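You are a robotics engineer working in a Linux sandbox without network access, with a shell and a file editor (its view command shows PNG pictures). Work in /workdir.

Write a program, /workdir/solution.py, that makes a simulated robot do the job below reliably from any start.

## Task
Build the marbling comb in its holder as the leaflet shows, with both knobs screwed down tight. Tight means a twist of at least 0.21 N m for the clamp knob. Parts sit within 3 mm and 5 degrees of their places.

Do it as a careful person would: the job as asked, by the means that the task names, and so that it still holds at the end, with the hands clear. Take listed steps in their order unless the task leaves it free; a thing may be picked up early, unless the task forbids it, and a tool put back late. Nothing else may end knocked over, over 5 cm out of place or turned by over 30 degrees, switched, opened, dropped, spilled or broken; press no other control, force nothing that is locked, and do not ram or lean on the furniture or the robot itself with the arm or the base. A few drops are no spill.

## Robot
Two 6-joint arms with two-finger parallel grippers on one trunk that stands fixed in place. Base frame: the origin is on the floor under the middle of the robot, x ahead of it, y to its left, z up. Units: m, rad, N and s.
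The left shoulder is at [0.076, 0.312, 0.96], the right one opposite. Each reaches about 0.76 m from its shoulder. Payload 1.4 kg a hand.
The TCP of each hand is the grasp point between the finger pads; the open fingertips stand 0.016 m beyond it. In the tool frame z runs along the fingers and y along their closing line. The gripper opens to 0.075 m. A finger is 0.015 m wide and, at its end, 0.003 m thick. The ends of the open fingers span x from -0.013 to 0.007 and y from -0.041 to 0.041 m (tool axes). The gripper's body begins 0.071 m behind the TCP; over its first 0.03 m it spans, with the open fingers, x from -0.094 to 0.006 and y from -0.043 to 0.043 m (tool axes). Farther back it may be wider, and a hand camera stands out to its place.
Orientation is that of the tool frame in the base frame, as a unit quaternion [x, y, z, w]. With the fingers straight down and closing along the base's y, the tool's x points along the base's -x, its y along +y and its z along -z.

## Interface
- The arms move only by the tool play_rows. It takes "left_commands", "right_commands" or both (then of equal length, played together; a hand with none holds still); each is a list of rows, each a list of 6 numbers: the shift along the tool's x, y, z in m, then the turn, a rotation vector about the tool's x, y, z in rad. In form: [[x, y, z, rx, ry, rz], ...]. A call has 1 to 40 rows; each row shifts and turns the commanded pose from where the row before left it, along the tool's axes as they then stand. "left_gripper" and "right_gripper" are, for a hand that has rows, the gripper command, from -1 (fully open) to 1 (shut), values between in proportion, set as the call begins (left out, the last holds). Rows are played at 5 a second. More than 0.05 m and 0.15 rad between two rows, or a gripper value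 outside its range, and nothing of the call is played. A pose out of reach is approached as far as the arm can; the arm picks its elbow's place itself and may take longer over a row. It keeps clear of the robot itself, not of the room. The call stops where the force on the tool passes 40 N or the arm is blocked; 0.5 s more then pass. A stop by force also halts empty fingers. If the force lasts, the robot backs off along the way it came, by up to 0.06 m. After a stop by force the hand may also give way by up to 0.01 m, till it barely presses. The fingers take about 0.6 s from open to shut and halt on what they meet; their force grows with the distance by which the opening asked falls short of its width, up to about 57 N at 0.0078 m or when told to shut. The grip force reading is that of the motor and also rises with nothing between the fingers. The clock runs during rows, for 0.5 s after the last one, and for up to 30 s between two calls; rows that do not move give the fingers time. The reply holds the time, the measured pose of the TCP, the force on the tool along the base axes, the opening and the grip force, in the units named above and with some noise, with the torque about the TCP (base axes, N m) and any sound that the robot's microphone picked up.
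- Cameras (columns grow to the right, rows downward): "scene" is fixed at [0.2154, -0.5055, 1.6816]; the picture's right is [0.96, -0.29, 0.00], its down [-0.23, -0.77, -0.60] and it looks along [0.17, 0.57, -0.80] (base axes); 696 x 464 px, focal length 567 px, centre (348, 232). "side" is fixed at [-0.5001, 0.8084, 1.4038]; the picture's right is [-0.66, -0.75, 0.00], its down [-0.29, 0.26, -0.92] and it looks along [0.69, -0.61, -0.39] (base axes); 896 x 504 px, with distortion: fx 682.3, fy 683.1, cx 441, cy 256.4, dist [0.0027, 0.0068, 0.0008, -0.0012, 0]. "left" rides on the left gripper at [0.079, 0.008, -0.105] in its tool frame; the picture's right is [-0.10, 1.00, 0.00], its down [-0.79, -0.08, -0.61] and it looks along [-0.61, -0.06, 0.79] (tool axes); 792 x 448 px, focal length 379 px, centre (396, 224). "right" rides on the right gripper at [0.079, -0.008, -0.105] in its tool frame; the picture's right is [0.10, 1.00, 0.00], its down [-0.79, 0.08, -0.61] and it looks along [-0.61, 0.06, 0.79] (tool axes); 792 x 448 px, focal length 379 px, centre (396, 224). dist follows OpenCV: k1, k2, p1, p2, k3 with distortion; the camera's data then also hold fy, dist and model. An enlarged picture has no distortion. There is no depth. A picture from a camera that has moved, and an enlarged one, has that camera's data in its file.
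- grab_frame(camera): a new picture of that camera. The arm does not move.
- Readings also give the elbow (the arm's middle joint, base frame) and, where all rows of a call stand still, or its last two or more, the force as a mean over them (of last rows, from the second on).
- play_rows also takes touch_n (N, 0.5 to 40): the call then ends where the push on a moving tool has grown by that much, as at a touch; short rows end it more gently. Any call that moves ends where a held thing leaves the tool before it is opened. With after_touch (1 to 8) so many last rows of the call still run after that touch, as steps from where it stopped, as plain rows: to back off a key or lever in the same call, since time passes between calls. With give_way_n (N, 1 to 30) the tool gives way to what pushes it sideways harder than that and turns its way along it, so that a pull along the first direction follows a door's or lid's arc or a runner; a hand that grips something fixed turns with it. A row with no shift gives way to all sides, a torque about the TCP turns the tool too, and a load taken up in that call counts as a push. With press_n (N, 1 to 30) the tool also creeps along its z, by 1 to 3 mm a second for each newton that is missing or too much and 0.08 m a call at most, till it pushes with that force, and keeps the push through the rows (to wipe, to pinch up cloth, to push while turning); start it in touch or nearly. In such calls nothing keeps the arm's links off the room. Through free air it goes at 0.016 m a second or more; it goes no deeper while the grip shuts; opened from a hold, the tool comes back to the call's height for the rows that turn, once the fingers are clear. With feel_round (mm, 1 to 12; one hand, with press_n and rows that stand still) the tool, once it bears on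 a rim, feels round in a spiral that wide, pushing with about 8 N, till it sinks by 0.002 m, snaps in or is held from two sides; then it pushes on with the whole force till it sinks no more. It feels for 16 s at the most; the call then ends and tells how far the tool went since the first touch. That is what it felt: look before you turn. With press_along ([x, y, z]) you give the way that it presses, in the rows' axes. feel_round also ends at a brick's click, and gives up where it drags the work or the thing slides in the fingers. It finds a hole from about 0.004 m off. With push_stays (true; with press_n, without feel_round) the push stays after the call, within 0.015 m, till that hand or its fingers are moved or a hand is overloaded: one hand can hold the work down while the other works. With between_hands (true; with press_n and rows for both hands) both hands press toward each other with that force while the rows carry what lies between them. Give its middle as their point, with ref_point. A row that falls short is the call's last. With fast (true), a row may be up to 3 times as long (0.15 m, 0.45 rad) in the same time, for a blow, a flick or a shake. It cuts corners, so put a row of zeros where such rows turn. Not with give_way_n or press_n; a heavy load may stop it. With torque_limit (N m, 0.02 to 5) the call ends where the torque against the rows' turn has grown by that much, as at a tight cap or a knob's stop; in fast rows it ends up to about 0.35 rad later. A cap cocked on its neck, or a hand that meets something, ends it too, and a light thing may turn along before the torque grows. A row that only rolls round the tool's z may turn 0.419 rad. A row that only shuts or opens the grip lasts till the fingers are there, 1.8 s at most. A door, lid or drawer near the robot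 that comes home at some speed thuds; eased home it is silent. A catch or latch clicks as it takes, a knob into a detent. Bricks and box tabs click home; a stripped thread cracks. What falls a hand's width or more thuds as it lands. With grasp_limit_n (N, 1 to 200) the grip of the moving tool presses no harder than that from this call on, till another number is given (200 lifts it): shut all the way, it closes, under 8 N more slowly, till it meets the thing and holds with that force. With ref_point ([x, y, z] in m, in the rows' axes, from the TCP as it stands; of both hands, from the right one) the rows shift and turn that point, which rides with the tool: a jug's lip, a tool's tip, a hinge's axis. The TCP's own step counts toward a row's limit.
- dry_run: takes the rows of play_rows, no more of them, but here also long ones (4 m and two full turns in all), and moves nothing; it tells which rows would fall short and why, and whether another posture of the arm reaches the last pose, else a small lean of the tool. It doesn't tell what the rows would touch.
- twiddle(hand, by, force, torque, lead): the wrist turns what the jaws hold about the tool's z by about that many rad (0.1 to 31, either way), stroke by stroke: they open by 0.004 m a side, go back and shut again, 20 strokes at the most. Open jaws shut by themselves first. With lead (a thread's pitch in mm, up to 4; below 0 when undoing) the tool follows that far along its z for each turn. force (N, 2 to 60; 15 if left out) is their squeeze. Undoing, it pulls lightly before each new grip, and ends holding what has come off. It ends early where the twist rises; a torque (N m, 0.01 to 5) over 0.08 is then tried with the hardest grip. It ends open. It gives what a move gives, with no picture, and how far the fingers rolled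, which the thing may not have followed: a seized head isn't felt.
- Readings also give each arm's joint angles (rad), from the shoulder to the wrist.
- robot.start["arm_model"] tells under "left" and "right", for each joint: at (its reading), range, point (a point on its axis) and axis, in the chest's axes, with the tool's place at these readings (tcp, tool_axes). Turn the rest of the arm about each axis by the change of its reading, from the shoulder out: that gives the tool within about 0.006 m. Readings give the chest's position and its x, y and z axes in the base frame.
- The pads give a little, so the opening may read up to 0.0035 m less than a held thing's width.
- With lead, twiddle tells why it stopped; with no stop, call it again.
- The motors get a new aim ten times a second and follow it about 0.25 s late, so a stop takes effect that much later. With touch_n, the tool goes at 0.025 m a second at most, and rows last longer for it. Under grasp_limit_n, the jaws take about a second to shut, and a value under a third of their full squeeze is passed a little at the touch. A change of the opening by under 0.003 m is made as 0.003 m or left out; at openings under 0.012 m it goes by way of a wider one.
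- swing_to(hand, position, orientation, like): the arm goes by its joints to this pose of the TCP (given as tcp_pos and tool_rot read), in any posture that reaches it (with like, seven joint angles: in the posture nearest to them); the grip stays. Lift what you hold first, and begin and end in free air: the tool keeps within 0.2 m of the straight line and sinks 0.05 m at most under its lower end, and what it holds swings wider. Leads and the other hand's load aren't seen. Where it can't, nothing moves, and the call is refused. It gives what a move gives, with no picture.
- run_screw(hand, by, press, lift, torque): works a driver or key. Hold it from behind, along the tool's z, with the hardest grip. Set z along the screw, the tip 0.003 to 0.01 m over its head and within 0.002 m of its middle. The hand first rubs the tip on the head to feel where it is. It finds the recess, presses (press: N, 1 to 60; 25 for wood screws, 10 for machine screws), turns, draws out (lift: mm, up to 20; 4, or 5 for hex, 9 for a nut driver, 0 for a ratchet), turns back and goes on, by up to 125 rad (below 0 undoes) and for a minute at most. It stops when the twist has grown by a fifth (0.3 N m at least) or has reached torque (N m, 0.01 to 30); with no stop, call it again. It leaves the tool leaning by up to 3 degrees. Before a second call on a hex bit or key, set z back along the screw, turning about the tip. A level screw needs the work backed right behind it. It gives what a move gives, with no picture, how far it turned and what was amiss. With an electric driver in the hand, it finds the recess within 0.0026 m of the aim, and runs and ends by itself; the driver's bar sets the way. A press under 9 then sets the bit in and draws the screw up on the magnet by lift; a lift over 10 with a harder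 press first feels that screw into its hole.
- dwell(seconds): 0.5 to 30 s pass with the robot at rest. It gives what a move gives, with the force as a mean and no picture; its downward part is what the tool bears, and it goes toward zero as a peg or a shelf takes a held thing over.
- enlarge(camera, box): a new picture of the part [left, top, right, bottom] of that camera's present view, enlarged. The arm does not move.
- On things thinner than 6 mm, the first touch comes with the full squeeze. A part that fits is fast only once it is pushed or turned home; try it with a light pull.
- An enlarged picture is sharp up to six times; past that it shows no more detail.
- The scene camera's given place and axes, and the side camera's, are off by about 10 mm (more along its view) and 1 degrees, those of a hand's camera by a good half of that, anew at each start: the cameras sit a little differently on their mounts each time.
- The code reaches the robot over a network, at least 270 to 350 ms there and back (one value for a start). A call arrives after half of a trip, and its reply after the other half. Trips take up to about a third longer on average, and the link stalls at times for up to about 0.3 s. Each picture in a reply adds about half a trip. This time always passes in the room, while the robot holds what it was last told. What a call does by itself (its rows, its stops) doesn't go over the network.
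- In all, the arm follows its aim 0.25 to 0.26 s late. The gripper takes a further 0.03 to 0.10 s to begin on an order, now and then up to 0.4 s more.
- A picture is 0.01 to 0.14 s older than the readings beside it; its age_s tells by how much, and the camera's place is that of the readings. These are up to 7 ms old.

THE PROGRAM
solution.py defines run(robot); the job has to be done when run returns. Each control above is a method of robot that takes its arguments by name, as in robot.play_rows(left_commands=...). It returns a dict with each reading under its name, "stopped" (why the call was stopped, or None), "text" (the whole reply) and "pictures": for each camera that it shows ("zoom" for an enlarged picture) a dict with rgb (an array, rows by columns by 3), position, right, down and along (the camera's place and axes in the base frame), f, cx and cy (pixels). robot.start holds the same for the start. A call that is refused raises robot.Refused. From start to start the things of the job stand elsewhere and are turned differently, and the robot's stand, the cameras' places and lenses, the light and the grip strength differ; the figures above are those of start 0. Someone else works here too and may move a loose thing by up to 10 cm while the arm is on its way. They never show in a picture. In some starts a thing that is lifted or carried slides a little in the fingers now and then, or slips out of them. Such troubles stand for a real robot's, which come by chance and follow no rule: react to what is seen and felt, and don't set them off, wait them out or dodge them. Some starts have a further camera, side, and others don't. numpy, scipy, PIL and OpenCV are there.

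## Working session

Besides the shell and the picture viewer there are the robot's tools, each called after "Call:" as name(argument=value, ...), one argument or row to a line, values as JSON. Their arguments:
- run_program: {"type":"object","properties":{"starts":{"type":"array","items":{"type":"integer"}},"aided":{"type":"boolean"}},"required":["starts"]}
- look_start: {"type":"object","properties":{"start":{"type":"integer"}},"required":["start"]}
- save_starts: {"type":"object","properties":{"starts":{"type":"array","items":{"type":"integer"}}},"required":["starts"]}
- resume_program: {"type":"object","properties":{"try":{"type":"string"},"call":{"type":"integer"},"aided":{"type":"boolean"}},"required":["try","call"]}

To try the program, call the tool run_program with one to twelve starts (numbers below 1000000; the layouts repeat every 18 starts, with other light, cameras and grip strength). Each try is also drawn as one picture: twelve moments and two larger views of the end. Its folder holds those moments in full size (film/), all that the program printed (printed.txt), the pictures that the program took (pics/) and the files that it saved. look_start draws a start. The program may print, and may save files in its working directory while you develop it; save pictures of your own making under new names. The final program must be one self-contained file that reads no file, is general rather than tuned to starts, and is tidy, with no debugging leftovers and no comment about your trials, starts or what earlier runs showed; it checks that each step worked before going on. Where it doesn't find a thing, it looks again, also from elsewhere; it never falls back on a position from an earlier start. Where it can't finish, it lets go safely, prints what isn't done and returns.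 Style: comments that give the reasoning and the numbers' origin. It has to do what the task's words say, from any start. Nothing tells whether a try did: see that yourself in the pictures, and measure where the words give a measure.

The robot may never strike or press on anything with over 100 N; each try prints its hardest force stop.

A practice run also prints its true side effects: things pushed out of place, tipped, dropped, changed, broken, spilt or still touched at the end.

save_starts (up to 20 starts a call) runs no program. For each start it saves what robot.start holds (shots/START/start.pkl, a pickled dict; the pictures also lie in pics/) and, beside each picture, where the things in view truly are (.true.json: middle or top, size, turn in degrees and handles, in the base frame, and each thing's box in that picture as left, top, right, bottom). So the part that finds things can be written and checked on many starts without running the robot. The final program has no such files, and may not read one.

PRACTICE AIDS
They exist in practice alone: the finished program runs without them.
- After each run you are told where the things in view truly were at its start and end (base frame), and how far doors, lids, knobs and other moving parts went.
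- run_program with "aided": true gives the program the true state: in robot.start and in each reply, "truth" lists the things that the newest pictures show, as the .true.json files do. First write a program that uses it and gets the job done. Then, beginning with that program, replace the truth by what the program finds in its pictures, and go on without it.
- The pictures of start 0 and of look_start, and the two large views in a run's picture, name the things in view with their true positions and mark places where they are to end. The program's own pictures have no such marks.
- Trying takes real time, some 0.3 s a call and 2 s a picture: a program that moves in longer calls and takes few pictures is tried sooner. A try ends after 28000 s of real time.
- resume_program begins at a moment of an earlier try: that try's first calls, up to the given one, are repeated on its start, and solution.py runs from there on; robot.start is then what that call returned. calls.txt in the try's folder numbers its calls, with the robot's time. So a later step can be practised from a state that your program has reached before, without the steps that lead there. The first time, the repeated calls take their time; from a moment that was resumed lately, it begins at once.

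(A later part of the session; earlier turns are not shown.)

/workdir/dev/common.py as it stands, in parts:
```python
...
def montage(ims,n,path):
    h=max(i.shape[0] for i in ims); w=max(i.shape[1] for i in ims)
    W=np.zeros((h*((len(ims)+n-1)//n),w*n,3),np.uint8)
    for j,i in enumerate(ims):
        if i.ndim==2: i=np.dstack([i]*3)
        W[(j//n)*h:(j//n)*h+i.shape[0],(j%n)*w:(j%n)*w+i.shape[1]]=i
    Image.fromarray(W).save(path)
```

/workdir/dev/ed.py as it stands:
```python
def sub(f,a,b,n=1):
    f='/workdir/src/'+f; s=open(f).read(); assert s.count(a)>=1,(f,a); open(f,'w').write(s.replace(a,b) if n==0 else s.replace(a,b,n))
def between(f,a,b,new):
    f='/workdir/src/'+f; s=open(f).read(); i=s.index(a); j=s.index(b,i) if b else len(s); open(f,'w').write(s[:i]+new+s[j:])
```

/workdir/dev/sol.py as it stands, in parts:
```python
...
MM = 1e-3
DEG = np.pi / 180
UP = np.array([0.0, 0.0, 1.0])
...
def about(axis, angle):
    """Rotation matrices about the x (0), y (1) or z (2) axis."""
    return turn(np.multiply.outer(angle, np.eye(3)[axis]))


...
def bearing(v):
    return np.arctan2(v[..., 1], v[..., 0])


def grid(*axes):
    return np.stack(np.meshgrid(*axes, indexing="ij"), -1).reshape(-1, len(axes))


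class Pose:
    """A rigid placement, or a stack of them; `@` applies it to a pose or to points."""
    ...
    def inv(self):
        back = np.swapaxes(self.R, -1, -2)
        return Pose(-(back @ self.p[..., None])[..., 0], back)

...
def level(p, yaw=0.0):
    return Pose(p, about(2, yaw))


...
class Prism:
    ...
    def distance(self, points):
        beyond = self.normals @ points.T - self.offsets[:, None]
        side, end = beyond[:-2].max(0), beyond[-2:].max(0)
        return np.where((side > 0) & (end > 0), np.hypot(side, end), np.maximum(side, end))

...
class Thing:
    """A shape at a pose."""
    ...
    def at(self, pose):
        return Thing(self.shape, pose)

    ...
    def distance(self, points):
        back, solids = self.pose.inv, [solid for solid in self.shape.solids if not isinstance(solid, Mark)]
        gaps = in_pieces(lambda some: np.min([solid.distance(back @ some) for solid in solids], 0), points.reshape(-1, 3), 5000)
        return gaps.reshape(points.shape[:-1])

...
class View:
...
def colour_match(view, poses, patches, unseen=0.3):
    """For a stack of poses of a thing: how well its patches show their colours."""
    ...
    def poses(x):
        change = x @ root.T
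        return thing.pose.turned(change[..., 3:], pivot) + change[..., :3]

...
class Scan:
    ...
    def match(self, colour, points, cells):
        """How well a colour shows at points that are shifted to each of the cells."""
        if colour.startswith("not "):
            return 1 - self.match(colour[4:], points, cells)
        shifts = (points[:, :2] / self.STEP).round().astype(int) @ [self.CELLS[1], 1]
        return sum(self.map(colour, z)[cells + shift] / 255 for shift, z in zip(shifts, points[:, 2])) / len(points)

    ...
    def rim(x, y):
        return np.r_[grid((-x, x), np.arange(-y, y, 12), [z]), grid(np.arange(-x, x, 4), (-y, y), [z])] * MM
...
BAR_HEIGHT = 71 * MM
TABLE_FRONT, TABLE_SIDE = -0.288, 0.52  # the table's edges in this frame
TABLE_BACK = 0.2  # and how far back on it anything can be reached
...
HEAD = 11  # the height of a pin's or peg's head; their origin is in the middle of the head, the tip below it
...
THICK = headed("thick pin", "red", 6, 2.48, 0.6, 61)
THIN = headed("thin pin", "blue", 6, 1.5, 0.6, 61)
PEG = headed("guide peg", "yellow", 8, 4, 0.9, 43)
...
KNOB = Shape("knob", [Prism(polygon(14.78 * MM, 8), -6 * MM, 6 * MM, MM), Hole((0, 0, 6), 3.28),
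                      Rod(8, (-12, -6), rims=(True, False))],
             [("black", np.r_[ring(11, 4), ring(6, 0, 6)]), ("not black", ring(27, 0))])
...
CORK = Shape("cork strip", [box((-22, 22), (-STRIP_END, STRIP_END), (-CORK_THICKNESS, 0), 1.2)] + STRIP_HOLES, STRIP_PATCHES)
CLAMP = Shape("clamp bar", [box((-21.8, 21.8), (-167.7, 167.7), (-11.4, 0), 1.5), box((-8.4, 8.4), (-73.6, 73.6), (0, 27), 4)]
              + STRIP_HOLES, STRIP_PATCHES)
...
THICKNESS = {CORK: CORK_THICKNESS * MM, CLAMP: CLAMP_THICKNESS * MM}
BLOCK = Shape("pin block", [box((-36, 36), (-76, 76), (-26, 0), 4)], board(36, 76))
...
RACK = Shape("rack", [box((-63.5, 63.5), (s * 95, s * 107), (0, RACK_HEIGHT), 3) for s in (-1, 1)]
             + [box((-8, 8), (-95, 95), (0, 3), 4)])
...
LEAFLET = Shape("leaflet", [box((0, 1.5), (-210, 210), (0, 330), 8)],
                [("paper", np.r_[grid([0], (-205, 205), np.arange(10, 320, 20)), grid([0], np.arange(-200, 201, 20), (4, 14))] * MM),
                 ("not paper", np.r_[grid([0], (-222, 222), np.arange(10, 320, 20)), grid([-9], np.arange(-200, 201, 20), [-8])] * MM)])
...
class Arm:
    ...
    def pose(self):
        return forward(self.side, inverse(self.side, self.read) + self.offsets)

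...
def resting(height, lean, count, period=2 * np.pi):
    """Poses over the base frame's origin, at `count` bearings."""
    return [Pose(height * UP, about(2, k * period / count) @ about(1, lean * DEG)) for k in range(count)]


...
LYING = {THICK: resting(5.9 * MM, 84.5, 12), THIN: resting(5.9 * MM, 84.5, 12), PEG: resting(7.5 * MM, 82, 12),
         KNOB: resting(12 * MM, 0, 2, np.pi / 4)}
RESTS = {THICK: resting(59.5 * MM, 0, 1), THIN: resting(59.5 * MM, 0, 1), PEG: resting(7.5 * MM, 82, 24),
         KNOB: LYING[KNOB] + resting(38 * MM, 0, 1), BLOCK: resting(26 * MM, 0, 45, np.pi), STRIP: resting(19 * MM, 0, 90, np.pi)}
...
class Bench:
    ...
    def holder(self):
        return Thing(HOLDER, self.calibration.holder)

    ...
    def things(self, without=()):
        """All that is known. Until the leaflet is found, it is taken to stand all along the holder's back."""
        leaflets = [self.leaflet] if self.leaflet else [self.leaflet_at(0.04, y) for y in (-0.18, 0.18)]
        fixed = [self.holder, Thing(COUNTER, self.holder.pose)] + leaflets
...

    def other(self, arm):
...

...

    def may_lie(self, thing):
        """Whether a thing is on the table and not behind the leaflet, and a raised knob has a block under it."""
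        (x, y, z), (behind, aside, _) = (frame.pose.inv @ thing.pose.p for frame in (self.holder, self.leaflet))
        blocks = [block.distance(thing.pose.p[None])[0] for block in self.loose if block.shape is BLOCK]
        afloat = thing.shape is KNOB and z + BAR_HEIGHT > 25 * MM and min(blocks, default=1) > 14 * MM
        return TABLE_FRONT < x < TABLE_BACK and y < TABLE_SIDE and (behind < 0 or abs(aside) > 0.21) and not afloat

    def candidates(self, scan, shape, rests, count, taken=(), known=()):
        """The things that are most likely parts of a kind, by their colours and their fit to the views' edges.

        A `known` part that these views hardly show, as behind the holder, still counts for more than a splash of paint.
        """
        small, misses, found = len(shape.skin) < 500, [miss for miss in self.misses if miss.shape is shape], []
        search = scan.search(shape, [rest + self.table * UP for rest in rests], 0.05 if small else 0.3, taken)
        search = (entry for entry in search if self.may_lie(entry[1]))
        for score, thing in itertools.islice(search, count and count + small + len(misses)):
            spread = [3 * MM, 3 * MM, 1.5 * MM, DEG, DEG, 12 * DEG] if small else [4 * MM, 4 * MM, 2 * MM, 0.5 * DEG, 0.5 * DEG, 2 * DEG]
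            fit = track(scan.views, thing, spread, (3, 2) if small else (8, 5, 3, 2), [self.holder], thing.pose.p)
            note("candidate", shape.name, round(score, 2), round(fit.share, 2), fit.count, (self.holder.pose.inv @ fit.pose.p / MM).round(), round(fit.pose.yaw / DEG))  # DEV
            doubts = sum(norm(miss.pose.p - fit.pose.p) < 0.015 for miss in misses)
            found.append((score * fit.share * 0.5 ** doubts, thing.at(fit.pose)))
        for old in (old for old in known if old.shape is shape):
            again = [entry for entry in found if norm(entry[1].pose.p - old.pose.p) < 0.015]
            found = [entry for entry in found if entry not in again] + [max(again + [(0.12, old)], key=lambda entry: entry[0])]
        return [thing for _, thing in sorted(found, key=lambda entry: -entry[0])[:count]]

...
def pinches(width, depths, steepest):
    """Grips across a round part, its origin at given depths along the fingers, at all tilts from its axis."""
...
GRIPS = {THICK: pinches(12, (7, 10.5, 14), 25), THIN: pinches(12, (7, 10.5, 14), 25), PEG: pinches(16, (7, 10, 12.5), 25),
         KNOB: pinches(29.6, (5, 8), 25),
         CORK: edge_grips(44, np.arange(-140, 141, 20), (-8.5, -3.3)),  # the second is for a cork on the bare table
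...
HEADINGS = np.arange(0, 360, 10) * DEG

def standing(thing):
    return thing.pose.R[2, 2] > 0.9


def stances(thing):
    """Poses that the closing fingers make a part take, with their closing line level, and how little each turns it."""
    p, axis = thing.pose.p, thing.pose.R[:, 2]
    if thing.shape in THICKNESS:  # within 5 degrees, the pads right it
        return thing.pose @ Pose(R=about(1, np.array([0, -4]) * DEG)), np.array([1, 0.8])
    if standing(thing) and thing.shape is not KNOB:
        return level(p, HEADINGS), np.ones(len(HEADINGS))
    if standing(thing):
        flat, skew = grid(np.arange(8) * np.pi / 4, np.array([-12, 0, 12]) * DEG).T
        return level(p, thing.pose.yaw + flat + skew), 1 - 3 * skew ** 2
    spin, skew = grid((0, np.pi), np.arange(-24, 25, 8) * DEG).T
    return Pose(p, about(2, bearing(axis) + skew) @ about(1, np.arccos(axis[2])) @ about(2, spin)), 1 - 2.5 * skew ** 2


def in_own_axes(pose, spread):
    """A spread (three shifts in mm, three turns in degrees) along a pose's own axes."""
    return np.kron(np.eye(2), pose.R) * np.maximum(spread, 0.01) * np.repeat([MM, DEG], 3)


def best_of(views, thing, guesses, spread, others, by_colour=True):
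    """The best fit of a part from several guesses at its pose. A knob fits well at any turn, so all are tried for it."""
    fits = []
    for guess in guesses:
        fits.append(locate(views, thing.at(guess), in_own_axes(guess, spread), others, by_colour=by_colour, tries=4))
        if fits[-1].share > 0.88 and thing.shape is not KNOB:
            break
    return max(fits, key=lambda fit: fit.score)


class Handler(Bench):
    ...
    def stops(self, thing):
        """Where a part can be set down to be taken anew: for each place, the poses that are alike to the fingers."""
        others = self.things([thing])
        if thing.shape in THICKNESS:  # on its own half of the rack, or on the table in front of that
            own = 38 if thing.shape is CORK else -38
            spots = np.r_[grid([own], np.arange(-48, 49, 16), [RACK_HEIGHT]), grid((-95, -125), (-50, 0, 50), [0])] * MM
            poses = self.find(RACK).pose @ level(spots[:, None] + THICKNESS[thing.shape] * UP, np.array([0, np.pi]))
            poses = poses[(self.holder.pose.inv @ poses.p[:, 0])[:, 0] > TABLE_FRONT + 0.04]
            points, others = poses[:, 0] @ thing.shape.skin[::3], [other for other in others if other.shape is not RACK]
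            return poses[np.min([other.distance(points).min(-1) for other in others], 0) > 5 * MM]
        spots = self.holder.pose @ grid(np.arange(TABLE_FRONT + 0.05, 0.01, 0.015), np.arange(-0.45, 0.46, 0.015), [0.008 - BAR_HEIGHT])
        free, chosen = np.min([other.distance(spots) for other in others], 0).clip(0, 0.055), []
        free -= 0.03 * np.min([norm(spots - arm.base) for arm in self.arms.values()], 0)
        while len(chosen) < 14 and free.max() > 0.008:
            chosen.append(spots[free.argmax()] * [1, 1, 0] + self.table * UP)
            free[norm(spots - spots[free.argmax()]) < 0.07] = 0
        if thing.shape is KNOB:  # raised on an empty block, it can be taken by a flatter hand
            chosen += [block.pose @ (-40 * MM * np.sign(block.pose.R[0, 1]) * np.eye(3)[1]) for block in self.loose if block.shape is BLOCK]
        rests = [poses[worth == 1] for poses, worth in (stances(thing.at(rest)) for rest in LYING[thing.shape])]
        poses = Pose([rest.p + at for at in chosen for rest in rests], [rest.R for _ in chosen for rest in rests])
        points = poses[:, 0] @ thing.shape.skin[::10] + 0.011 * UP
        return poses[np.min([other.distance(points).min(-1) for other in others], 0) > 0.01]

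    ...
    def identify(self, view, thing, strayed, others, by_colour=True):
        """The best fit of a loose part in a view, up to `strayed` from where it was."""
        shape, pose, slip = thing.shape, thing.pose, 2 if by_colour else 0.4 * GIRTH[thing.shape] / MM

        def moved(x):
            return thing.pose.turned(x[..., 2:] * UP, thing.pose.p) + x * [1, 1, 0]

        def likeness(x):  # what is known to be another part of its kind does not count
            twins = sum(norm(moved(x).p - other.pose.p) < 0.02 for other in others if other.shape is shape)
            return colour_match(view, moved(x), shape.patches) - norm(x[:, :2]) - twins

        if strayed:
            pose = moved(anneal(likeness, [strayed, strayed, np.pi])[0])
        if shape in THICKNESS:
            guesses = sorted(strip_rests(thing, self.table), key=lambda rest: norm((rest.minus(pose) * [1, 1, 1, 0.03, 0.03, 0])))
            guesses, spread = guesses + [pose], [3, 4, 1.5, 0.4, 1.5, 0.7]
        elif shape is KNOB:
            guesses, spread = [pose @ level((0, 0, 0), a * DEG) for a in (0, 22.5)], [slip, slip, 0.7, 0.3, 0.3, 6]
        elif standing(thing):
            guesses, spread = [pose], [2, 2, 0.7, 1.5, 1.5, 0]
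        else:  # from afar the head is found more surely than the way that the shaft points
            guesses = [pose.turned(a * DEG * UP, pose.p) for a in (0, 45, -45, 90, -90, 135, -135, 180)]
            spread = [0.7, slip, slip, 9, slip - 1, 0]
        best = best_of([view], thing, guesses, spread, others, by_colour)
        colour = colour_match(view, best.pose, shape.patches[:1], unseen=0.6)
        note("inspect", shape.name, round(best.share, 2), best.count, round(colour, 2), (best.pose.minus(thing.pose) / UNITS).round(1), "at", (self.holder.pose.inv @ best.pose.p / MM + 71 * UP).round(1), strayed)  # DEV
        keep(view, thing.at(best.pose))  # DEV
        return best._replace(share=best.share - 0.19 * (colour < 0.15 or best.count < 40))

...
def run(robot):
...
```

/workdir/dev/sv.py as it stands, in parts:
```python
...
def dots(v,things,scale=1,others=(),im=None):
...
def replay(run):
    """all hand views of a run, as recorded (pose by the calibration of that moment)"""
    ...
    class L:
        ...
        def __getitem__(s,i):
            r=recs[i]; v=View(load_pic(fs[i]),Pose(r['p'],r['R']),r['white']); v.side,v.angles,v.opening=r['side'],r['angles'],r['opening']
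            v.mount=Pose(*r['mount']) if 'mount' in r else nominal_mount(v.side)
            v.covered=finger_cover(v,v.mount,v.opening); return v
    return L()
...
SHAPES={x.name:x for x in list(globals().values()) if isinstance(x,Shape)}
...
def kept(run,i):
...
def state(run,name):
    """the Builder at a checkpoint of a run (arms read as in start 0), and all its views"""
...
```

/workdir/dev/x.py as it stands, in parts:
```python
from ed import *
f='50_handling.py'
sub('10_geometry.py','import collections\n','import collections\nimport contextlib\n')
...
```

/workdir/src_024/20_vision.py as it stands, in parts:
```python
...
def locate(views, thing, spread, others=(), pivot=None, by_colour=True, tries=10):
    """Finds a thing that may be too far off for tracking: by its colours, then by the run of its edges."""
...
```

```bash
cd /workdir; cat runs/0{19,20,21,23,24}_start*/log.txt 2>/dev/null | grep TROUBLE | sed -E 's/ (persist|insert|lay|screw_on|get_ready):.*//' | sort | uniq -c | sort -rn | head -40; grep -l "slipped\|lost\|left the" runs/0{19,20,21,23,24}_start*/log.txt | head -20
```

```text
     30 TROUBLE a knob is not where it was
     23 TROUBLE the left fingers missed a cork strip
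     20 TROUBLE the right fingers missed a cork strip
     14 TROUBLE a cork strip does not seem to sit in its place
     13 TROUBLE a strip is not in sight
     13 TROUBLE a guide peg is not where it was
     12 TROUBLE a clamp bar is not where it was
     10 TROUBLE the right hand finds no place for a thin pin
      9 TROUBLE a clamp bar is out of reach
      9 TROUBLE a clamp bar does not seem to sit in its place
      7 TROUBLE something is in the way of the right hand
      7 TROUBLE a knob is out of reach
      6 TROUBLE a cork strip is not where it was
      5 TROUBLE a thin pin does not seem to sit in its place
      5 TROUBLE a thick pin does not seem to sit in its place
      4 TROUBLE the left hand stopped on its way: fell short
      3 TROUBLE the right hand stopped on its way: fell short
      3 TROUBLE something is in the way of the left hand
      3 TROUBLE a clamp bar does not go home
      2 TROUBLE no thin pin is in sight
      2 TROUBLE no guide peg is in sight
      2 TROUBLE a guide peg is out of reach
      2 TROUBLE a clamp bar is not seen on the studs
      1 TROUBLE the right hand stopped on its way: stopped in row 16 (left hand): the arm was blocked (arm near the other arm); the commanded pose is now the measured one
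      1 TROUBLE the right hand missed the clamp bar
      1 TROUBLE the right fingers missed a knob
      1 TROUBLE the right fingers missed a clamp bar
      1 TROUBLE the left hand stopped on its way: stopped in row 3 (left hand): the force on the tool passed its limit at 51 N (the readings are from after the stop); the commanded pose is now the measured one
      1 TROUBLE the left hand stopped on its way: stopped in row 3 (left hand): the arm was blocked (hand on something outside); the commanded pose is now the measured one
      1 TROUBLE the left fingers missed a knob
      1 TROUBLE the left camera has no view of its work
      1 TROUBLE the hands find no place to meet
      1 TROUBLE a thin pin is not where it was
      1 TROUBLE a thin pin is not in the hand as it should be
      1 TROUBLE a knob is not in the hand as it should be
      1 TROUBLE a knob has been moved
      1 TROUBLE a knob does not go over its stud
      1 TROUBLE a guide peg is not in the hand as it should be
      1 TROUBLE a guide peg has slipped out of the fingers
      1 TROUBLE a guide peg has been moved
runs/021_start58/log.txt
runs/021_start63/log.txt
runs/023_start74/log.txt
runs/023_start80/log.txt
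runs/024_start104/log.txt
```

```bash
cd /workdir/dev; cat >> sv.py <<'E'
def lasts(run,picks,n=3,scale=.55):
    r=glob.glob(f'/workdir/runs/{run.replace("_","_start")}')[0]; K=pickle.load(open(r+'/kept.pkl','rb')); L=replay(r); ims=[]
    for i in picks:
        ks=[ts for j,ts in K if j==i]; v=L[i]; T=[Thing(SHAPES[a],Pose(p,R)) for a,p,R in (ks[-1] if ks else []) if a in SHAPES]
        im=dots(v,T,scale*792/v.size[0])[::-1,::-1].copy(); cv2.putText(im,str(i),(5,20),0,.7,(255,0,255),2); ims.append(im)
    montage(ims,n,'/workdir/v/k.png')
E
python -c "
from sv import *
lasts('024_122',[56,57,68,69,83,85],3,.6)
"; sed -n 1,175p ../src/20_vision.py
```

```text
# ---------------------------------------------------------------- pictures

class View:
    """A picture with the pose of its camera (x to the right, y down, z along the view).

    Its layers hold 255 times their values as whole numbers, as a survey's twenty views would else fill the memory.
    """

    def __init__(self, picture, pose=None, white=None):
        self.rgb, self.f = cv2.GaussianBlur(picture["rgb"].astype(np.uint16) * 255, (0, 0), 0.7), picture["f"]
        self.centre = np.array([picture["cx"], picture["cy"]]) - 0.5
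        self.size = np.array(self.rgb.shape[1::-1])
        axes = np.column_stack([picture["right"], picture["down"], picture["along"]])
        self.pose = pose or Pose(picture["position"], turn(turn_vector(axes)))
        self.covered = np.zeros(self.rgb.shape[:2], bool)
        self.white = self.find_white(picture["rgb"]) if white is None else white
        self.layers = {}

    @staticmethod
    def find_white(rgb):
        """The colour of the bright, neutral surfaces: it takes out exposure and colour cast."""
        pixels = rgb[:len(rgb) * 6 // 10:4, ::4].reshape(-1, 3) + 4.0
        neutral = np.abs(np.diff(np.log(pixels))).max(1) < 0.2
        neutral &= pixels[:, 1] > 0.5 * np.percentile(pixels[:, 1], 80)
        return np.median(pixels[neutral] if neutral.any() else pixels, 0)

    def project(self, points, poses=Pose()):
        """The pixels at which points show; those of a thing, for each of its poses."""
        local = self.pose.inv @ poses @ points
        return local[..., :2] * (self.f / np.maximum(local[..., 2:], MM)) + self.centre

    def ray(self, pixels):  # DEV
        flat = (np.asarray(pixels, float) - self.centre) / self.f  # DEV
        return np.concatenate([flat, np.ones_like(flat[..., :1])], -1) @ self.pose.R.T  # DEV
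    def on_level(self, pixels, height):  # DEV
        ray = self.ray(pixels)  # DEV
        return self.pose.p + ray * (height - self.pose.p[2]) / np.minimum(ray[..., 2:], -1e-3)  # DEV
    def shows(self, pixels, margin=2):
        """Whether pixels lie in the picture and are not behind the fingers."""
        (width, height), columns, rows = self.size, (pixels[..., 0] + 0.5).astype(int), (pixels[..., 1] + 0.5).astype(int)
        inside = (np.minimum(columns, rows) >= margin) & (columns < width - margin) & (rows < height - margin)
        return inside & ~self.covered.take((rows * width + columns) * inside)

    def layer(self, name):
        """The smoothed picture ("rgb"), the way its "edges" run, or its match with a named colour."""
        if name != "rgb" and name not in self.layers:
            rgb = self.rgb / np.float32(255)
            if name == "edges":  # doubled angles, so that blurring keeps lines and cancels speckle
                dx, dy = (cv2.Sobel(np.sqrt(rgb), -1, *order) for order in ((1, 0), (0, 1)))
                xx, yy, xy = (sum(cv2.split(v)) for v in (dx * dx, dy * dy, dx * dy))
                ways = cv2.merge([v / (xx + yy + 6) for v in (xx - yy, 2 * xy)])
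                self.layers[name] = (2 * 255 * cv2.GaussianBlur(ways, (0, 0), 2.5)).astype(np.int16)
            else:
                red, green, blue = (np.log((v + 4) / float(white)) for v, white in zip(cv2.split(rgb), self.white))
                miss = sum(((v - tint) / spread) ** 2 for v, tint, spread in zip((red - green, green - blue, green), *COLOURS[name]))
                self.layers[name] = (255 * np.exp(-np.minimum(miss, 8) ** 2 / 8)).astype(np.uint8)
        return self.layers.get(name, self.rgb)

    def sample(self, name, pixels):
        if name.startswith("not "):
            return 1 - self.sample(name[4:], pixels)
        columns, rows = (np.atleast_2d(pixels[..., k]).astype(np.float32, order="C") for k in (0, 1))
        values = cv2.remap(self.layer(name), columns, rows, cv2.INTER_LINEAR, borderMode=cv2.BORDER_REPLICATE)
        return values.reshape(pixels.shape[:-1] + values.shape[2:]) / np.float32(255)

    def brightness(self, pixels):
        return np.log(self.sample("rgb", pixels)[..., 1] + 4)


def outline(view, thing, others=()):
    """Points and tangents, in the thing's frame, of those of its edges that the view shows."""
    eye = thing.pose.inv @ view.pose.p
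    points, tangents = map(np.concatenate, zip(*[edge for solid in thing.shape.solids for edge in solid.edges(eye)]))
    placed = thing.pose @ points
    seen = view.shows(view.project(placed), 3) & ~thing.hides(view.pose.p, placed, -0.3 * MM)
    for other in others:
        seen[seen] = ~other.hides(view.pose.p, placed[seen])
    return points[seen], tangents[seen]


def find_edges(view, points, tangents, reach):
    """Across each outline point: its normal, and the place and strength of up to three steps in colour."""
    pixels = view.project(points)
    along = unit(view.project(points + 1e-4 * tangents) - pixels)
    normals = np.c_[-along[:, 1], along[:, 0]]
    steps = np.arange(-reach - 1.5, reach + 1.6, 0.5)
    scan = pixels[:, None] + steps[:, None] * normals[:, None]
    colours = sum(view.sample("rgb", scan + k * along[:, None]) for k in (-1, 0, 1)) / 3
    slope = norm(colours[:, 2:] - colours[:, :-2])
    before, here, after = slope[:, :-2], slope[:, 1:-1], slope[:, 2:]
    peak = (here >= before) & (here > after) & (here > np.maximum(2.5, 0.2 * slope.max(1, keepdims=True)))
    places = steps[2:-2] + 0.25 * (before - after) / np.minimum(before - 2 * here + after, -1e-6)
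    best = np.argsort(-(peak * np.sqrt(here) * np.exp(-0.5 * (places / reach) ** 2)), 1)[:, :3]
    places, strengths = (np.take_along_axis(v, best, 1) for v in (places, here * peak))
    return normals, (pixels * normals).sum(1)[:, None] + places, strengths


Fit = collections.namedtuple("Fit", "pose share count score information")


def as_root(spread):
    return np.diag(spread) if np.ndim(spread) == 1 else spread


def track(views, thing, spread, reaches=(6, 4, 2.5), others=(), pivot=None, start=None):
    """Pulls a thing's outline onto the edges in the views, beginning at `start` or at its own pose.

    `spread` is how far its own pose may be off (shift and turn round `pivot`, base axes; six standard
    deviations or a root of their covariance), and `reaches` how many pixels to search in each round.
    The fit tells what share and count of the outline's points then lie on an edge.
    """
    slack = max(1.0, views[0].f / 950)  # in a much enlarged picture, the models' own errors exceed a pixel
    root = as_root(spread)
    pose, stiffness = start or thing.pose, np.linalg.inv(root @ root.T)
    pivot = np.zeros(3) if pivot is None else thing.pose.inv @ pivot
    for reach in reaches:
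        scans = []
        for view in views:
            points, tangents = outline(view, thing.at(pose), others)
            if len(points):
                scans.append((view, points) + find_edges(view, pose @ points, tangents @ pose.R.T, reach * slack))
        for step in range(1, 6):
            width, centre = slack * max(0.9, reach * 0.55 ** step), pose @ pivot
            drift = np.r_[centre - thing.pose @ pivot, pose.minus(thing.pose)[3:]]
            information, pull, misses = stiffness.copy(), -stiffness @ drift, [[np.inf]]
            for view, points, normals, places, strengths in scans:
                placed = pose @ points
                local = view.pose.inv @ placed
                gaps = places - (view.project(placed) * normals).sum(1)[:, None]
                weights = np.minimum(strengths / 12, 1) / (1 + (gaps / width) ** 2) ** 2
                pick = np.arange(len(gaps)), weights.argmax(1)
                across = np.c_[normals, -(normals * local[:, :2]).sum(1) / local[:, 2]] * view.f / local[:, 2:]
                across = across @ view.pose.R.T
                J = np.c_[across, np.cross(placed - centre, across)]
                weighted = J.T * weights[pick] / width ** 2
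                information += weighted @ J
                pull += weighted @ gaps[pick]
                misses.append(np.where(strengths[pick] > 0, np.abs(gaps[pick]) / slack, np.inf))
            change = np.linalg.solve(information, pull)
            pose = pose.turned(change[3:], centre) + change[:3]
    misses = np.concatenate(misses)
    score = np.mean(1 / (1 + misses ** 2)) - 0.003 * drift @ stiffness @ drift
    return Fit(pose, np.mean(misses < 1.2), np.sum(misses < 1.2), score, information)


def polish(views, thing, spread, others, pivot, start, tries=10):
    """Tracks, then tries again from shaken poses: the few edges that tell a thing's range are easily mistaken."""
    root = as_root(spread)
    best = track(views, thing, root, (6, 4, 2.5), others, pivot, start)
    for _ in range(tries):
        shake = np.linalg.inv(best.information / 12 ** 2 + np.linalg.inv(root @ root.T))
        change = np.linalg.cholesky(shake) @ RANDOM.normal(size=6)
        start = best.pose.turned(change[3:], best.pose @ (thing.pose.inv @ pivot)) + change[:3]
        best = max(best, track(views, thing, root, (4, 2.5), others, pivot, start), key=lambda fit: fit.score)
    return best


def colour_match(view, poses, patches, unseen=0.3):
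    """For a stack of poses of a thing: how well its patches show their colours."""
    total = 0
    for colour, points in patches:
        pixels = view.project(points, poses)
        total = total + np.where(view.shows(pixels), view.sample(colour, pixels), unseen).mean(-1)
    return total / len(patches)


def locate(views, thing, spread, others=(), pivot=None, by_colour=True, tries=10):
    """Finds a thing that may be too far off for tracking: by its colours, then by the run of its edges."""
    root, pivot, patches = as_root(spread), thing.pose.p if pivot is None else pivot, by_colour and thing.shape.patches

    def poses(x):
        change = x @ root.T
        return thing.pose.turned(change[..., 3:], pivot) + change[..., :3]
```

View /workdir/v/k.png

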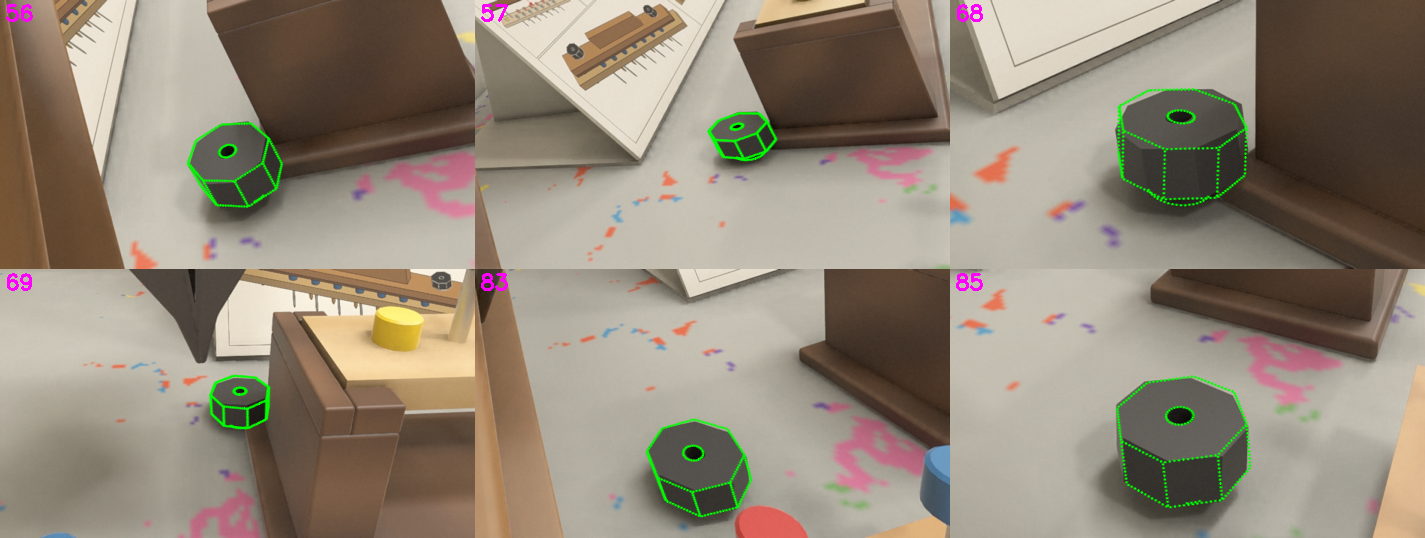

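```bash
cd /workdir/dev; cat > t70.py <<'E'
from sv import *
for run,views in (('024_122',[48,50,51,56,57,68,69,80,83,84,85,86]),('024_140',[91,117,118,121,122,123,124])):
  b,L=state(run,'survey')
  for i in views:
    v,T=kept(run,i); t=T[-1]; fits=[]
    for spin in np.arange(0,45,11.25):
        g=level(t.pose.p,t.pose.yaw+spin*DEG)
        fits.append(locate([v],t.at(g),[3*MM,3*MM,2*MM,4*DEG,4*DEG,6*DEG],[b.holder],by_colour=False,tries=6))
    f=max(fits,key=lambda f:f.score)
    print(run,i,v.side,round(f.share,2),f.count,'axis',(f.pose.R[:2,2]/DEG).round(1),'at',(b.holder.pose.inv@f.pose.p/MM+71*UP).round(1),'old axis',(t.pose.R[:2,2]/DEG).round(1),[round(x.share,2) for x in fits])
E
python t70.py; sed -n 175,200p ../src/20_vision.py
```

```text
024_122 48 right 0.98 241 axis [-0.3  0.4] at [  34.4 -274.    12.3] old axis [-0.2  0.3] [np.float64(0.98), np.float64(0.98), np.float64(0.98), np.float64(0.98)]
024_122 50 left 0.97 225 axis [6.3 0.4] at [ 51.8 111.1  11.8] old axis [1.9 0.5] [np.float64(0.97), np.float64(0.97), np.float64(0.97), np.float64(0.97)]
024_122 51 left 0.97 225 axis [6.2 0.2] at [ 51.4 111.9  11.9] old axis [ 1.8 -1.3] [np.float64(0.97), np.float64(0.97), np.float64(0.97), np.float64(0.97)]
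024_122 56 left 0.83 198 axis [6.5 3.9] at [ 50.6 202.2  13.6] old axis [0.7 2.4] [np.float64(0.83), np.float64(0.83), np.float64(0.82), np.float64(0.83)]
024_122 57 left 0.93 231 axis [6.6 3.7] at [ 50.1 200.8  12.8] old axis [ 2.7 -0.1] [np.float64(0.93), np.float64(0.93), np.float64(0.93), np.float64(0.93)]
024_122 68 left 0.89 221 axis [6.6 3.9] at [ 49.7 201.5  11.7] old axis [-0.6 -2.1] [np.float64(0.89), np.float64(0.89), np.float64(0.89), np.float64(0.89)]
024_122 69 left 0.96 176 axis [6.5 3.7] at [ 49.4 200.1  12.2] old axis [0.2 2.7] [np.float64(0.96), np.float64(0.97), np.float64(0.96), np.float64(0.96)]
024_122 80 left 0.92 225 axis [6.5 3.8] at [ 49.7 202.1  11.8] old axis [6.3 3.6] [np.float64(0.92), np.float64(0.92), np.float64(0.92), np.float64(0.92)]
024_122 83 left 0.92 213 axis [-0.2 -0.3] at [ -6.5 277.9  11.2] old axis [-0.   6.8] [np.float64(0.92), np.float64(0.92), np.float64(0.91), np.float64(0.92)]
024_122 84 left 0.89 205 axis [ 0.1 -0.3] at [ -8.1 277.2  10.4] old axis [ 5.6 -3. ] [np.float64(0.89), np.float64(0.89), np.float64(0.48), np.float64(0.88)]
024_122 85 left 0.91 213 axis [0.1 0.1] at [ -7.  275.6  10.8] old axis [5.  3.7] [np.float64(0.91), np.float64(0.91), np.float64(0.91), np.float64(0.91)]
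024_122 86 left 0.92 191 axis [-0.1 -0. ] at [ -7.  277.   11.2] old axis [-4.8 -3.3] [np.float64(0.91), np.float64(0.92), np.float64(0.91), np.float64(0.92)]
024_140 91 right 0.94 235 axis [-0.2  0.1] at [  32.4 -262.6   11.7] old axis [-0.2  0.1] [np.float64(0.94), np.float64(0.95), np.float64(0.95), np.float64(0.94)]
024_140 117 left 0.95 221 axis [6.2 0.4] at [ 51.1 111.4  13.1] old axis [ 1.3 -0.1] [np.float64(0.95), np.float64(0.95), np.float64(0.95), np.float64(0.95)]
024_140 118 left 0.99 229 axis [6.2 0.2] at [ 50.1 108.7  12.6] old axis [ 0.4 -1.1] [np.float64(0.99), np.float64(0.98), np.float64(0.98), np.float64(0.98)]
024_140 121 left 0.86 199 axis [5.6 0.1] at [ 53.3 186.1  14.4] old axis [2.1 0.9] [np.float64(0.86), np.float64(0.85), np.float64(0.85), np.float64(0.85)]
024_140 122 left 0.94 223 axis [ 5.7 -0.1] at [ 51.9 187.8  13.1] old axis [1.5 0.9] [np.float64(0.94), np.float64(0.94), np.float64(0.95), np.float64(0.95)]
024_140 123 left 0.92 216 axis [-0.2 -0. ] at [ 37.1 226.   12.3] old axis [-0.4  0.1] [np.float64(0.92), np.float64(0.92), np.float64(0.92), np.float64(0.92)]
024_140 124 left 0.93 228 axis [-0.2 -0.1] at [ 36.4 227.3  11.4] old axis [-0.2 -0.1] [np.float64(0.93), np.float64(0.93), np.float64(0.93), np.float64(0.93)]

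    def colours(stack):
        return np.mean([colour_match(view, stack, patches) for view in views], 0) if patches else 0

    start = anneal(lambda x: colours(poses(x)), [3] * 6, rounds=3)[0] if patches else np.zeros(6)
    probes = []
    for view in views:
        points, tangents = outline(view, thing.at(poses(start)), others)
        if len(points) > 10:
            pixels = view.project(poses(start) @ points)
            along = unit(view.project(poses(start) @ (points + 1e-4 * tangents)) - pixels)
            share = np.minimum(norm(np.diff(pixels, axis=0, append=pixels[-1:])), 6) ** 2
            pick = RANDOM.choice(len(points), 160 // len(views), p=share / share.sum())
            x, y = along[pick].T
            probes.append((view, points[pick], np.c_[y * y - x * x, -2 * x * y]))

    def score(x):
        stack = poses(start + x)
        total = colours(stack) - 0.003 * norm(start + x) ** 2
        for view, points, ways in probes:
            pixels = view.project(points, stack)
            agreement = np.einsum("...i,...i", view.sample("edges", pixels), ways)
            total += (agreement.clip(0) * view.shows(pixels)).mean(-1) / len(probes)
        return total

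    change, _ = anneal(score, [1.5 if patches else 3] * 6, 1500, 8)
```

```bash
cd /workdir; python - <<'E'
import glob,re,collections,numpy as np
D=collections.defaultdict(list)
KIT={'thick pin':6,'thin pin':7,'guide peg':2,'knob':2,'pin block':2}
for f in glob.glob('runs/02[134]_start*/log.txt'):
    c=collections.defaultdict(list)
    for l in open(f):
        if l.startswith('CHECKPOINT survey'): break
        m=re.match(r'candidate ([a-z ]+?) ([\d.]+) ([\d.]+)',l)
        if m: c[m[1]].append(float(m[2])*float(m[3]))
    for k,n in KIT.items():
        v=sorted(c[k],reverse=True)
        if len(v)>=n: D[k,'true'].append(v[n-1]); D[k,'false']+=v[n:n+1]
for k,v in D.items(): print(k,len(v),np.percentile(v,[0,10,50,90,100]).round(2) if v else '')
E
grep -n "def yaw" -A4 src/10_geometry.py; grep -n "^def level" -A4 src/10_geometry.py; grep -n "def turned" -A4 src/10_geometry.py; cat dev/ed.py
```

```text
('thick pin', 'true') 36 [0.2  0.24 0.33 0.36 0.38]
('thick pin', 'false') 9 [0.05 0.05 0.06 0.08 0.09]
('thin pin', 'true') 36 [0.22 0.25 0.3  0.37 0.4 ]
('thin pin', 'false') 15 [0.01 0.02 0.06 0.1  0.12]
('guide peg', 'true') 36 [0.08 0.09 0.15 0.21 0.23]
('guide peg', 'false') 19 [0.02 0.02 0.03 0.05 0.05]
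('knob', 'true') 36 [0.16 0.29 0.36 0.48 0.57]
('knob', 'false') 31 [0.04 0.08 0.12 0.17 0.21]
('pin block', 'true') 36 [0.31 0.34 0.4  0.46 0.5 ]
('pin block', 'false') 0 
93:    def yaw(self):
94-        return bearing(self.R[..., 0])
95-
96-    def turned(self, vector, centre):
97-        """This pose swung by a rotation vector round a fixed point."""
106:def level(p, yaw=0.0):
107-    return Pose(p, about(2, yaw))
108-
109-
110-def hand_turn(heading, tilt):
96:    def turned(self, vector, centre):
97-        """This pose swung by a rotation vector round a fixed point."""
98-        R = turn(vector)
99-        return Pose(centre + (R @ (self.p - centre)[..., None])[..., 0], R @ self.R)
100-
def sub(f,a,b,n=1):
    f='/workdir/src/'+f; s=open(f).read(); assert s.count(a)>=1,(f,a); open(f,'w').write(s.replace(a,b) if n==0 else s.replace(a,b,n))
def between(f,a,b,new):
    f='/workdir/src/'+f; s=open(f).read(); i=s.index(a); j=s.index(b,i) if b else len(s); open(f,'w').write(s[:i]+new+s[j:])
```

```bash
cd /workdir/dev; cat > p1.py <<'E'
from ed import *
sub('40_bench.py','''RESTS = {THICK''','''# How else they come to rest when dropped or pushed: on their heads, and a knob also on a flat or on its boss's rim.
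ON_EDGE = resting(14.8 * MM, 90, 8)
UPSET = {shape: resting(HEAD / 2 * MM, 180, 1) for shape in (THICK, THIN, PEG)}
UPSET[KNOB] = resting(6 * MM, 180, 2, np.pi / 4) + ON_EDGE + resting(14.3 * MM, 41, 8)
# What a look round searches for: at first, the pins stand in their blocks.
RESTS = {THICK''')
between('40_bench.py','    def may_lie','    def candidates','''    def may_lie(self, thing):
        """Whether a thing is on the table and not behind the leaflet. A knob must be neither afloat nor a shadow in a gap."""
        def gap(*shapes):
            return min((other.distance(thing.pose.p[None])[0] for other in self.things() if other.shape in shapes), default=1)

        (x, y, z), (behind, aside, _) = (frame.pose.inv @ thing.pose.p for frame in (self.holder, self.leaflet))
        if thing.shape is KNOB and (gap(LEAFLET, RACK, CORK, CLAMP) < 11 * MM or z + BAR_HEIGHT > 25 * MM and gap(BLOCK) > 14 * MM):
            return False
        return TABLE_FRONT < x < TABLE_BACK and y < TABLE_SIDE and (behind < 0 or abs(aside) > 0.21)

''')
sub('40_bench.py','''        A `known` part that these views hardly show, as behind the holder, still counts for more than a splash of paint.''',
'''        A `known` part that these views hardly show, as behind the holder, still counts for more than paint or a shadow.''')
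sub('40_bench.py','''            found = [entry for entry in found if entry not in again] + [max(again + [(0.12, old)], key=lambda entry: entry[0])]''',
'''            found = [entry for entry in found if entry not in again]
            found.append(max(again + [(0.22 if shape is KNOB else 0.12, old)], key=lambda entry: entry[0]))''')
between('50_handling.py','def standing','def in_own_axes','''def standing(thing):
    return thing.pose.R[2, 2] > 0.9


def on_head(thing):
    return thing.pose.R[2, 2] < -0.9


def stances(thing):
    """Poses that the closing fingers make a part take, with their closing line level, and how little each turns it."""
    p, axis = thing.pose.p, thing.pose.R[:, 2]
    if thing.shape in THICKNESS:  # within 5 degrees, the pads right it
        return thing.pose @ Pose(R=about(1, np.array([0, -4]) * DEG)), np.array([1, 0.8])
    if standing(thing) or on_head(thing):
        flip = Pose(R=about(1, np.pi * on_head(thing)))
        if thing.shape is not KNOB:
            return level(p, HEADINGS) @ flip, np.ones(len(HEADINGS))
        flat, skew = grid(np.arange(8) * np.pi / 4, np.array([-12, 0, 12]) * DEG).T
        return level(p, thing.pose.yaw + flat + skew) @ flip, 1 - 3 * skew ** 2
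    spin, skew = grid((0, np.pi), np.arange(-24, 25, 8) * DEG).T
    return Pose(p, about(2, bearing(axis) + skew) @ about(1, np.arccos(axis[2])) @ about(2, spin)), 1 - 2.5 * skew ** 2


''')
sub('50_handling.py','''    """The best fit of a part from several guesses at its pose. A knob fits well at any turn, so all are tried for it."""''',
'''    """The best fit of a part from several guesses at its pose, with a spread along level axes.

    A knob fits well at any turn, so all are tried for it.
    """''')
sub('50_handling.py','in_own_axes(guess, spread), others, by_colour=by_colour, tries=4))','in_own_axes(level(guess.p, guess.yaw), spread), others, by_colour=by_colour, tries=4))')
sub('50_handling.py','''        rests = [poses[worth == 1] for poses, worth in (stances(thing.at(rest)) for rest in LYING[thing.shape])]''',
'''        rests = ON_EDGE if thing.shape is KNOB and on_head(thing) else LYING[thing.shape]  # no hand turns it over in one go
        rests = [poses[worth == 1] for poses, worth in (stances(thing.at(rest)) for rest in rests)]''')
between('50_handling.py','''        elif shape is KNOB:
            guesses, spread''','''        colour = colour_match(view, best.pose''','''        elif standing(thing) and shape is not KNOB:
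            guesses, spread = [pose], [2, 2, 0.7, 1.5, 1.5, 0]
        else:  # from afar a head is found more surely than the way that its shaft points; a knob may lean on the holder's foot
            axis, tilt = pose.R[:, 2], 3 if shape is KNOB else 2
            foot = level(np.r_[pose.p[:2], (pose @ shape.skin)[:, 2].min()], bearing(axis))
            guesses = sorted((foot @ rest for rest in LYING[shape] + UPSET[shape]), key=lambda guess: -guess.R[:, 2] @ axis)
            spread = [slip, slip, 0.7, tilt, tilt, 9]
        best = best_of([view], thing, guesses[:2], spread, others, by_colour)
        if best.share < 0.88 and guesses[2:]:
            best = max(best, best_of([view], thing, guesses[2:], spread, others, by_colour), key=lambda fit: fit.score)
''')
sub('50_handling.py','KNOB: pinches(29.6, (5, 8), 25),','KNOB: pinches(29.6, (5, 8, 13), 25),')
E
python p1.py; cd ..; python build.py lib; cd dev; cat > t71.py <<'E'
from sv import *
import sol, time
for run,views in (('024_104',[24,25,26,27,28,30,32,34,48,86,87]),('024_122',[48,50,51,56,57,68,69,80,83,84,85,86]),('024_140',[35,36,91,93,94,105,117,118,121])):
  b,L=state(run,'survey')
  for i in views:
    v,T=kept(run,i); t=T[-1]; t0=time.time()
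    others=[o for o in b.things() if o.shape not in (t.shape,CLAMP)]
    f=b.identify(v,t,0.0,others)
    print(run,i,t.shape.name,round(f.share,2),f.count,'axis',(f.pose.R[:,2]).round(2),'at',(b.holder.pose.inv@f.pose.p/MM+71*UP).round(1),round(time.time()-t0,1))
E
python t71.py
```

```text
Traceback (most recent call last):
  File "/workdir/dev/t71.py", line 8, in <module>
    f=b.identify(v,t,0.0,others)
  File "/workdir/dev/sol.py", line 1697, in identify
    keep(view, thing.at(best.pose))  # DEV
    ~~~~^^^^^^^^^^^^^^^^^^^^^^^^^^^
  File "/workdir/dev/sol.py", line 21, in keep
    _KEPT.append((view.number, [(t.shape.name, t.pose.p, t.pose.R) for t in things]))  # DEV
                  ^^^^^^^^^^^
AttributeError: 'View' object has no attribute 'number'
```

```bash
cd /workdir/dev; sed -i 's/v.covered=finger_cover(v,v.mount,v.opening); return v/v.number=i; v.covered=finger_cover(v,v.mount,v.opening); return v/' sv.py; python t71.py
```

```text
024_104 24 guide peg 0.98 281 axis [ 0.1  -0.98  0.15] at [ 108.4 -179.9    9.1] 0.3
024_104 25 guide peg 0.95 219 axis [-0.1  -0.98  0.15] at [ 108.1 -201.3    8.9] 0.4
024_104 26 guide peg 0.97 270 axis [ 0.01 -0.01 -1.  ] at [ 177.1 -257.1    6.4] 2.6
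024_104 27 guide peg 0.97 266 axis [ 0.   -0.01 -1.  ] at [  71.4 -235.6    4.7] 2.8
024_104 28 guide peg 0.96 256 axis [ 0.01 -0.01 -1.  ] at [  68.1 -236.5    4.8] 2.7
024_104 30 guide peg 0.96 249 axis [ 0.    0.01 -1.  ] at [  41.7 -224.3    4.9] 2.3
024_104 32 guide peg 0.94 242 axis [-0.01 -0.   -1.  ] at [ -21.4 -229.2    3.3] 2.9
024_104 34 guide peg 0.98 252 axis [ 0.  0. -1.] at [ -21.1 -224.6    4. ] 3.2
024_104 48 guide peg 0.96 273 axis [-0.   -0.01 -1.  ] at [-160.8 -376.5    5.1] 2.8
024_104 86 guide peg 0.95 245 axis [-0.01 -0.01 -1.  ] at [-160.6 -375.1    3. ] 3.9
024_104 87 guide peg 0.94 270 axis [-0. -0. -1.] at [-162.1 -375.9    5.8] 2.9
024_122 48 knob 0.98 241 axis [-0.01  0.01  1.  ] at [  34.4 -274.    12.3] 0.7
024_122 50 knob 0.97 225 axis [0.11 0.01 0.99] at [ 51.7 111.1  11.8] 1.0
024_122 51 knob 0.97 226 axis [0.11 0.   0.99] at [ 51.5 111.9  11.9] 0.9
024_122 56 knob 0.83 197 axis [0.11 0.07 0.99] at [ 50.7 202.1  13.5] 9.0
024_122 57 knob 0.93 231 axis [0.11 0.06 0.99] at [ 50.2 200.6  12.7] 0.9
024_122 68 knob 0.89 221 axis [0.12 0.07 0.99] at [ 49.7 201.5  11.7] 0.9
024_122 69 knob 0.97 177 axis [0.11 0.06 0.99] at [ 49.6 200.1  12.1] 0.9
024_122 80 knob 0.92 225 axis [0.11 0.07 0.99] at [ 49.7 202.1  11.8] 0.9
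024_122 83 knob 0.92 212 axis [-0.   -0.01  1.  ] at [ -6.5 277.9  11.1] 0.9
024_122 84 knob 0.88 204 axis [ 0. -0.  1.] at [ -8.2 277.2  10.6] 0.9
024_122 85 knob 0.91 214 axis [0. 0. 1.] at [ -7.  275.6  10.8] 0.9
024_122 86 knob 0.96 181 axis [-0. -0.  1.] at [ -6.9 277.   11.2] 0.9
024_140 35 guide peg 0.95 278 axis [ 0.68 -0.71  0.15] at [ 106.9 -188.1    8.5] 0.5
024_140 36 guide peg 0.89 254 axis [ 0.69 -0.71  0.15] at [ 105.9 -186.3    8.4] 0.5
024_140 91 knob 0.94 235 axis [-0.  0.  1.] at [  32.4 -262.6   11.7] 0.7
024_140 93 knob 0.53 107 axis [0.72 0.02 0.7 ] at [-151.3 -123.7   14.6] 6.3
024_140 94 knob 0.44 101 axis [ 0.01 -0.99 -0.1 ] at [-155.7 -142.    13.8] 6.4
024_140 105 knob 0.25 91 axis [-0.38 -0.9   0.21] at [117.7 198.6  15. ] 6.8
024_140 117 knob 0.95 221 axis [0.11 0.01 0.99] at [ 51.1 111.3  13.1] 0.8
024_140 118 knob 0.99 229 axis [0.11 0.   0.99] at [ 50.1 108.7  12.6] 0.8
024_140 121 knob 0.85 196 axis [0.1 0.  1. ] at [ 53.3 186.1  14.3] 7.3
```

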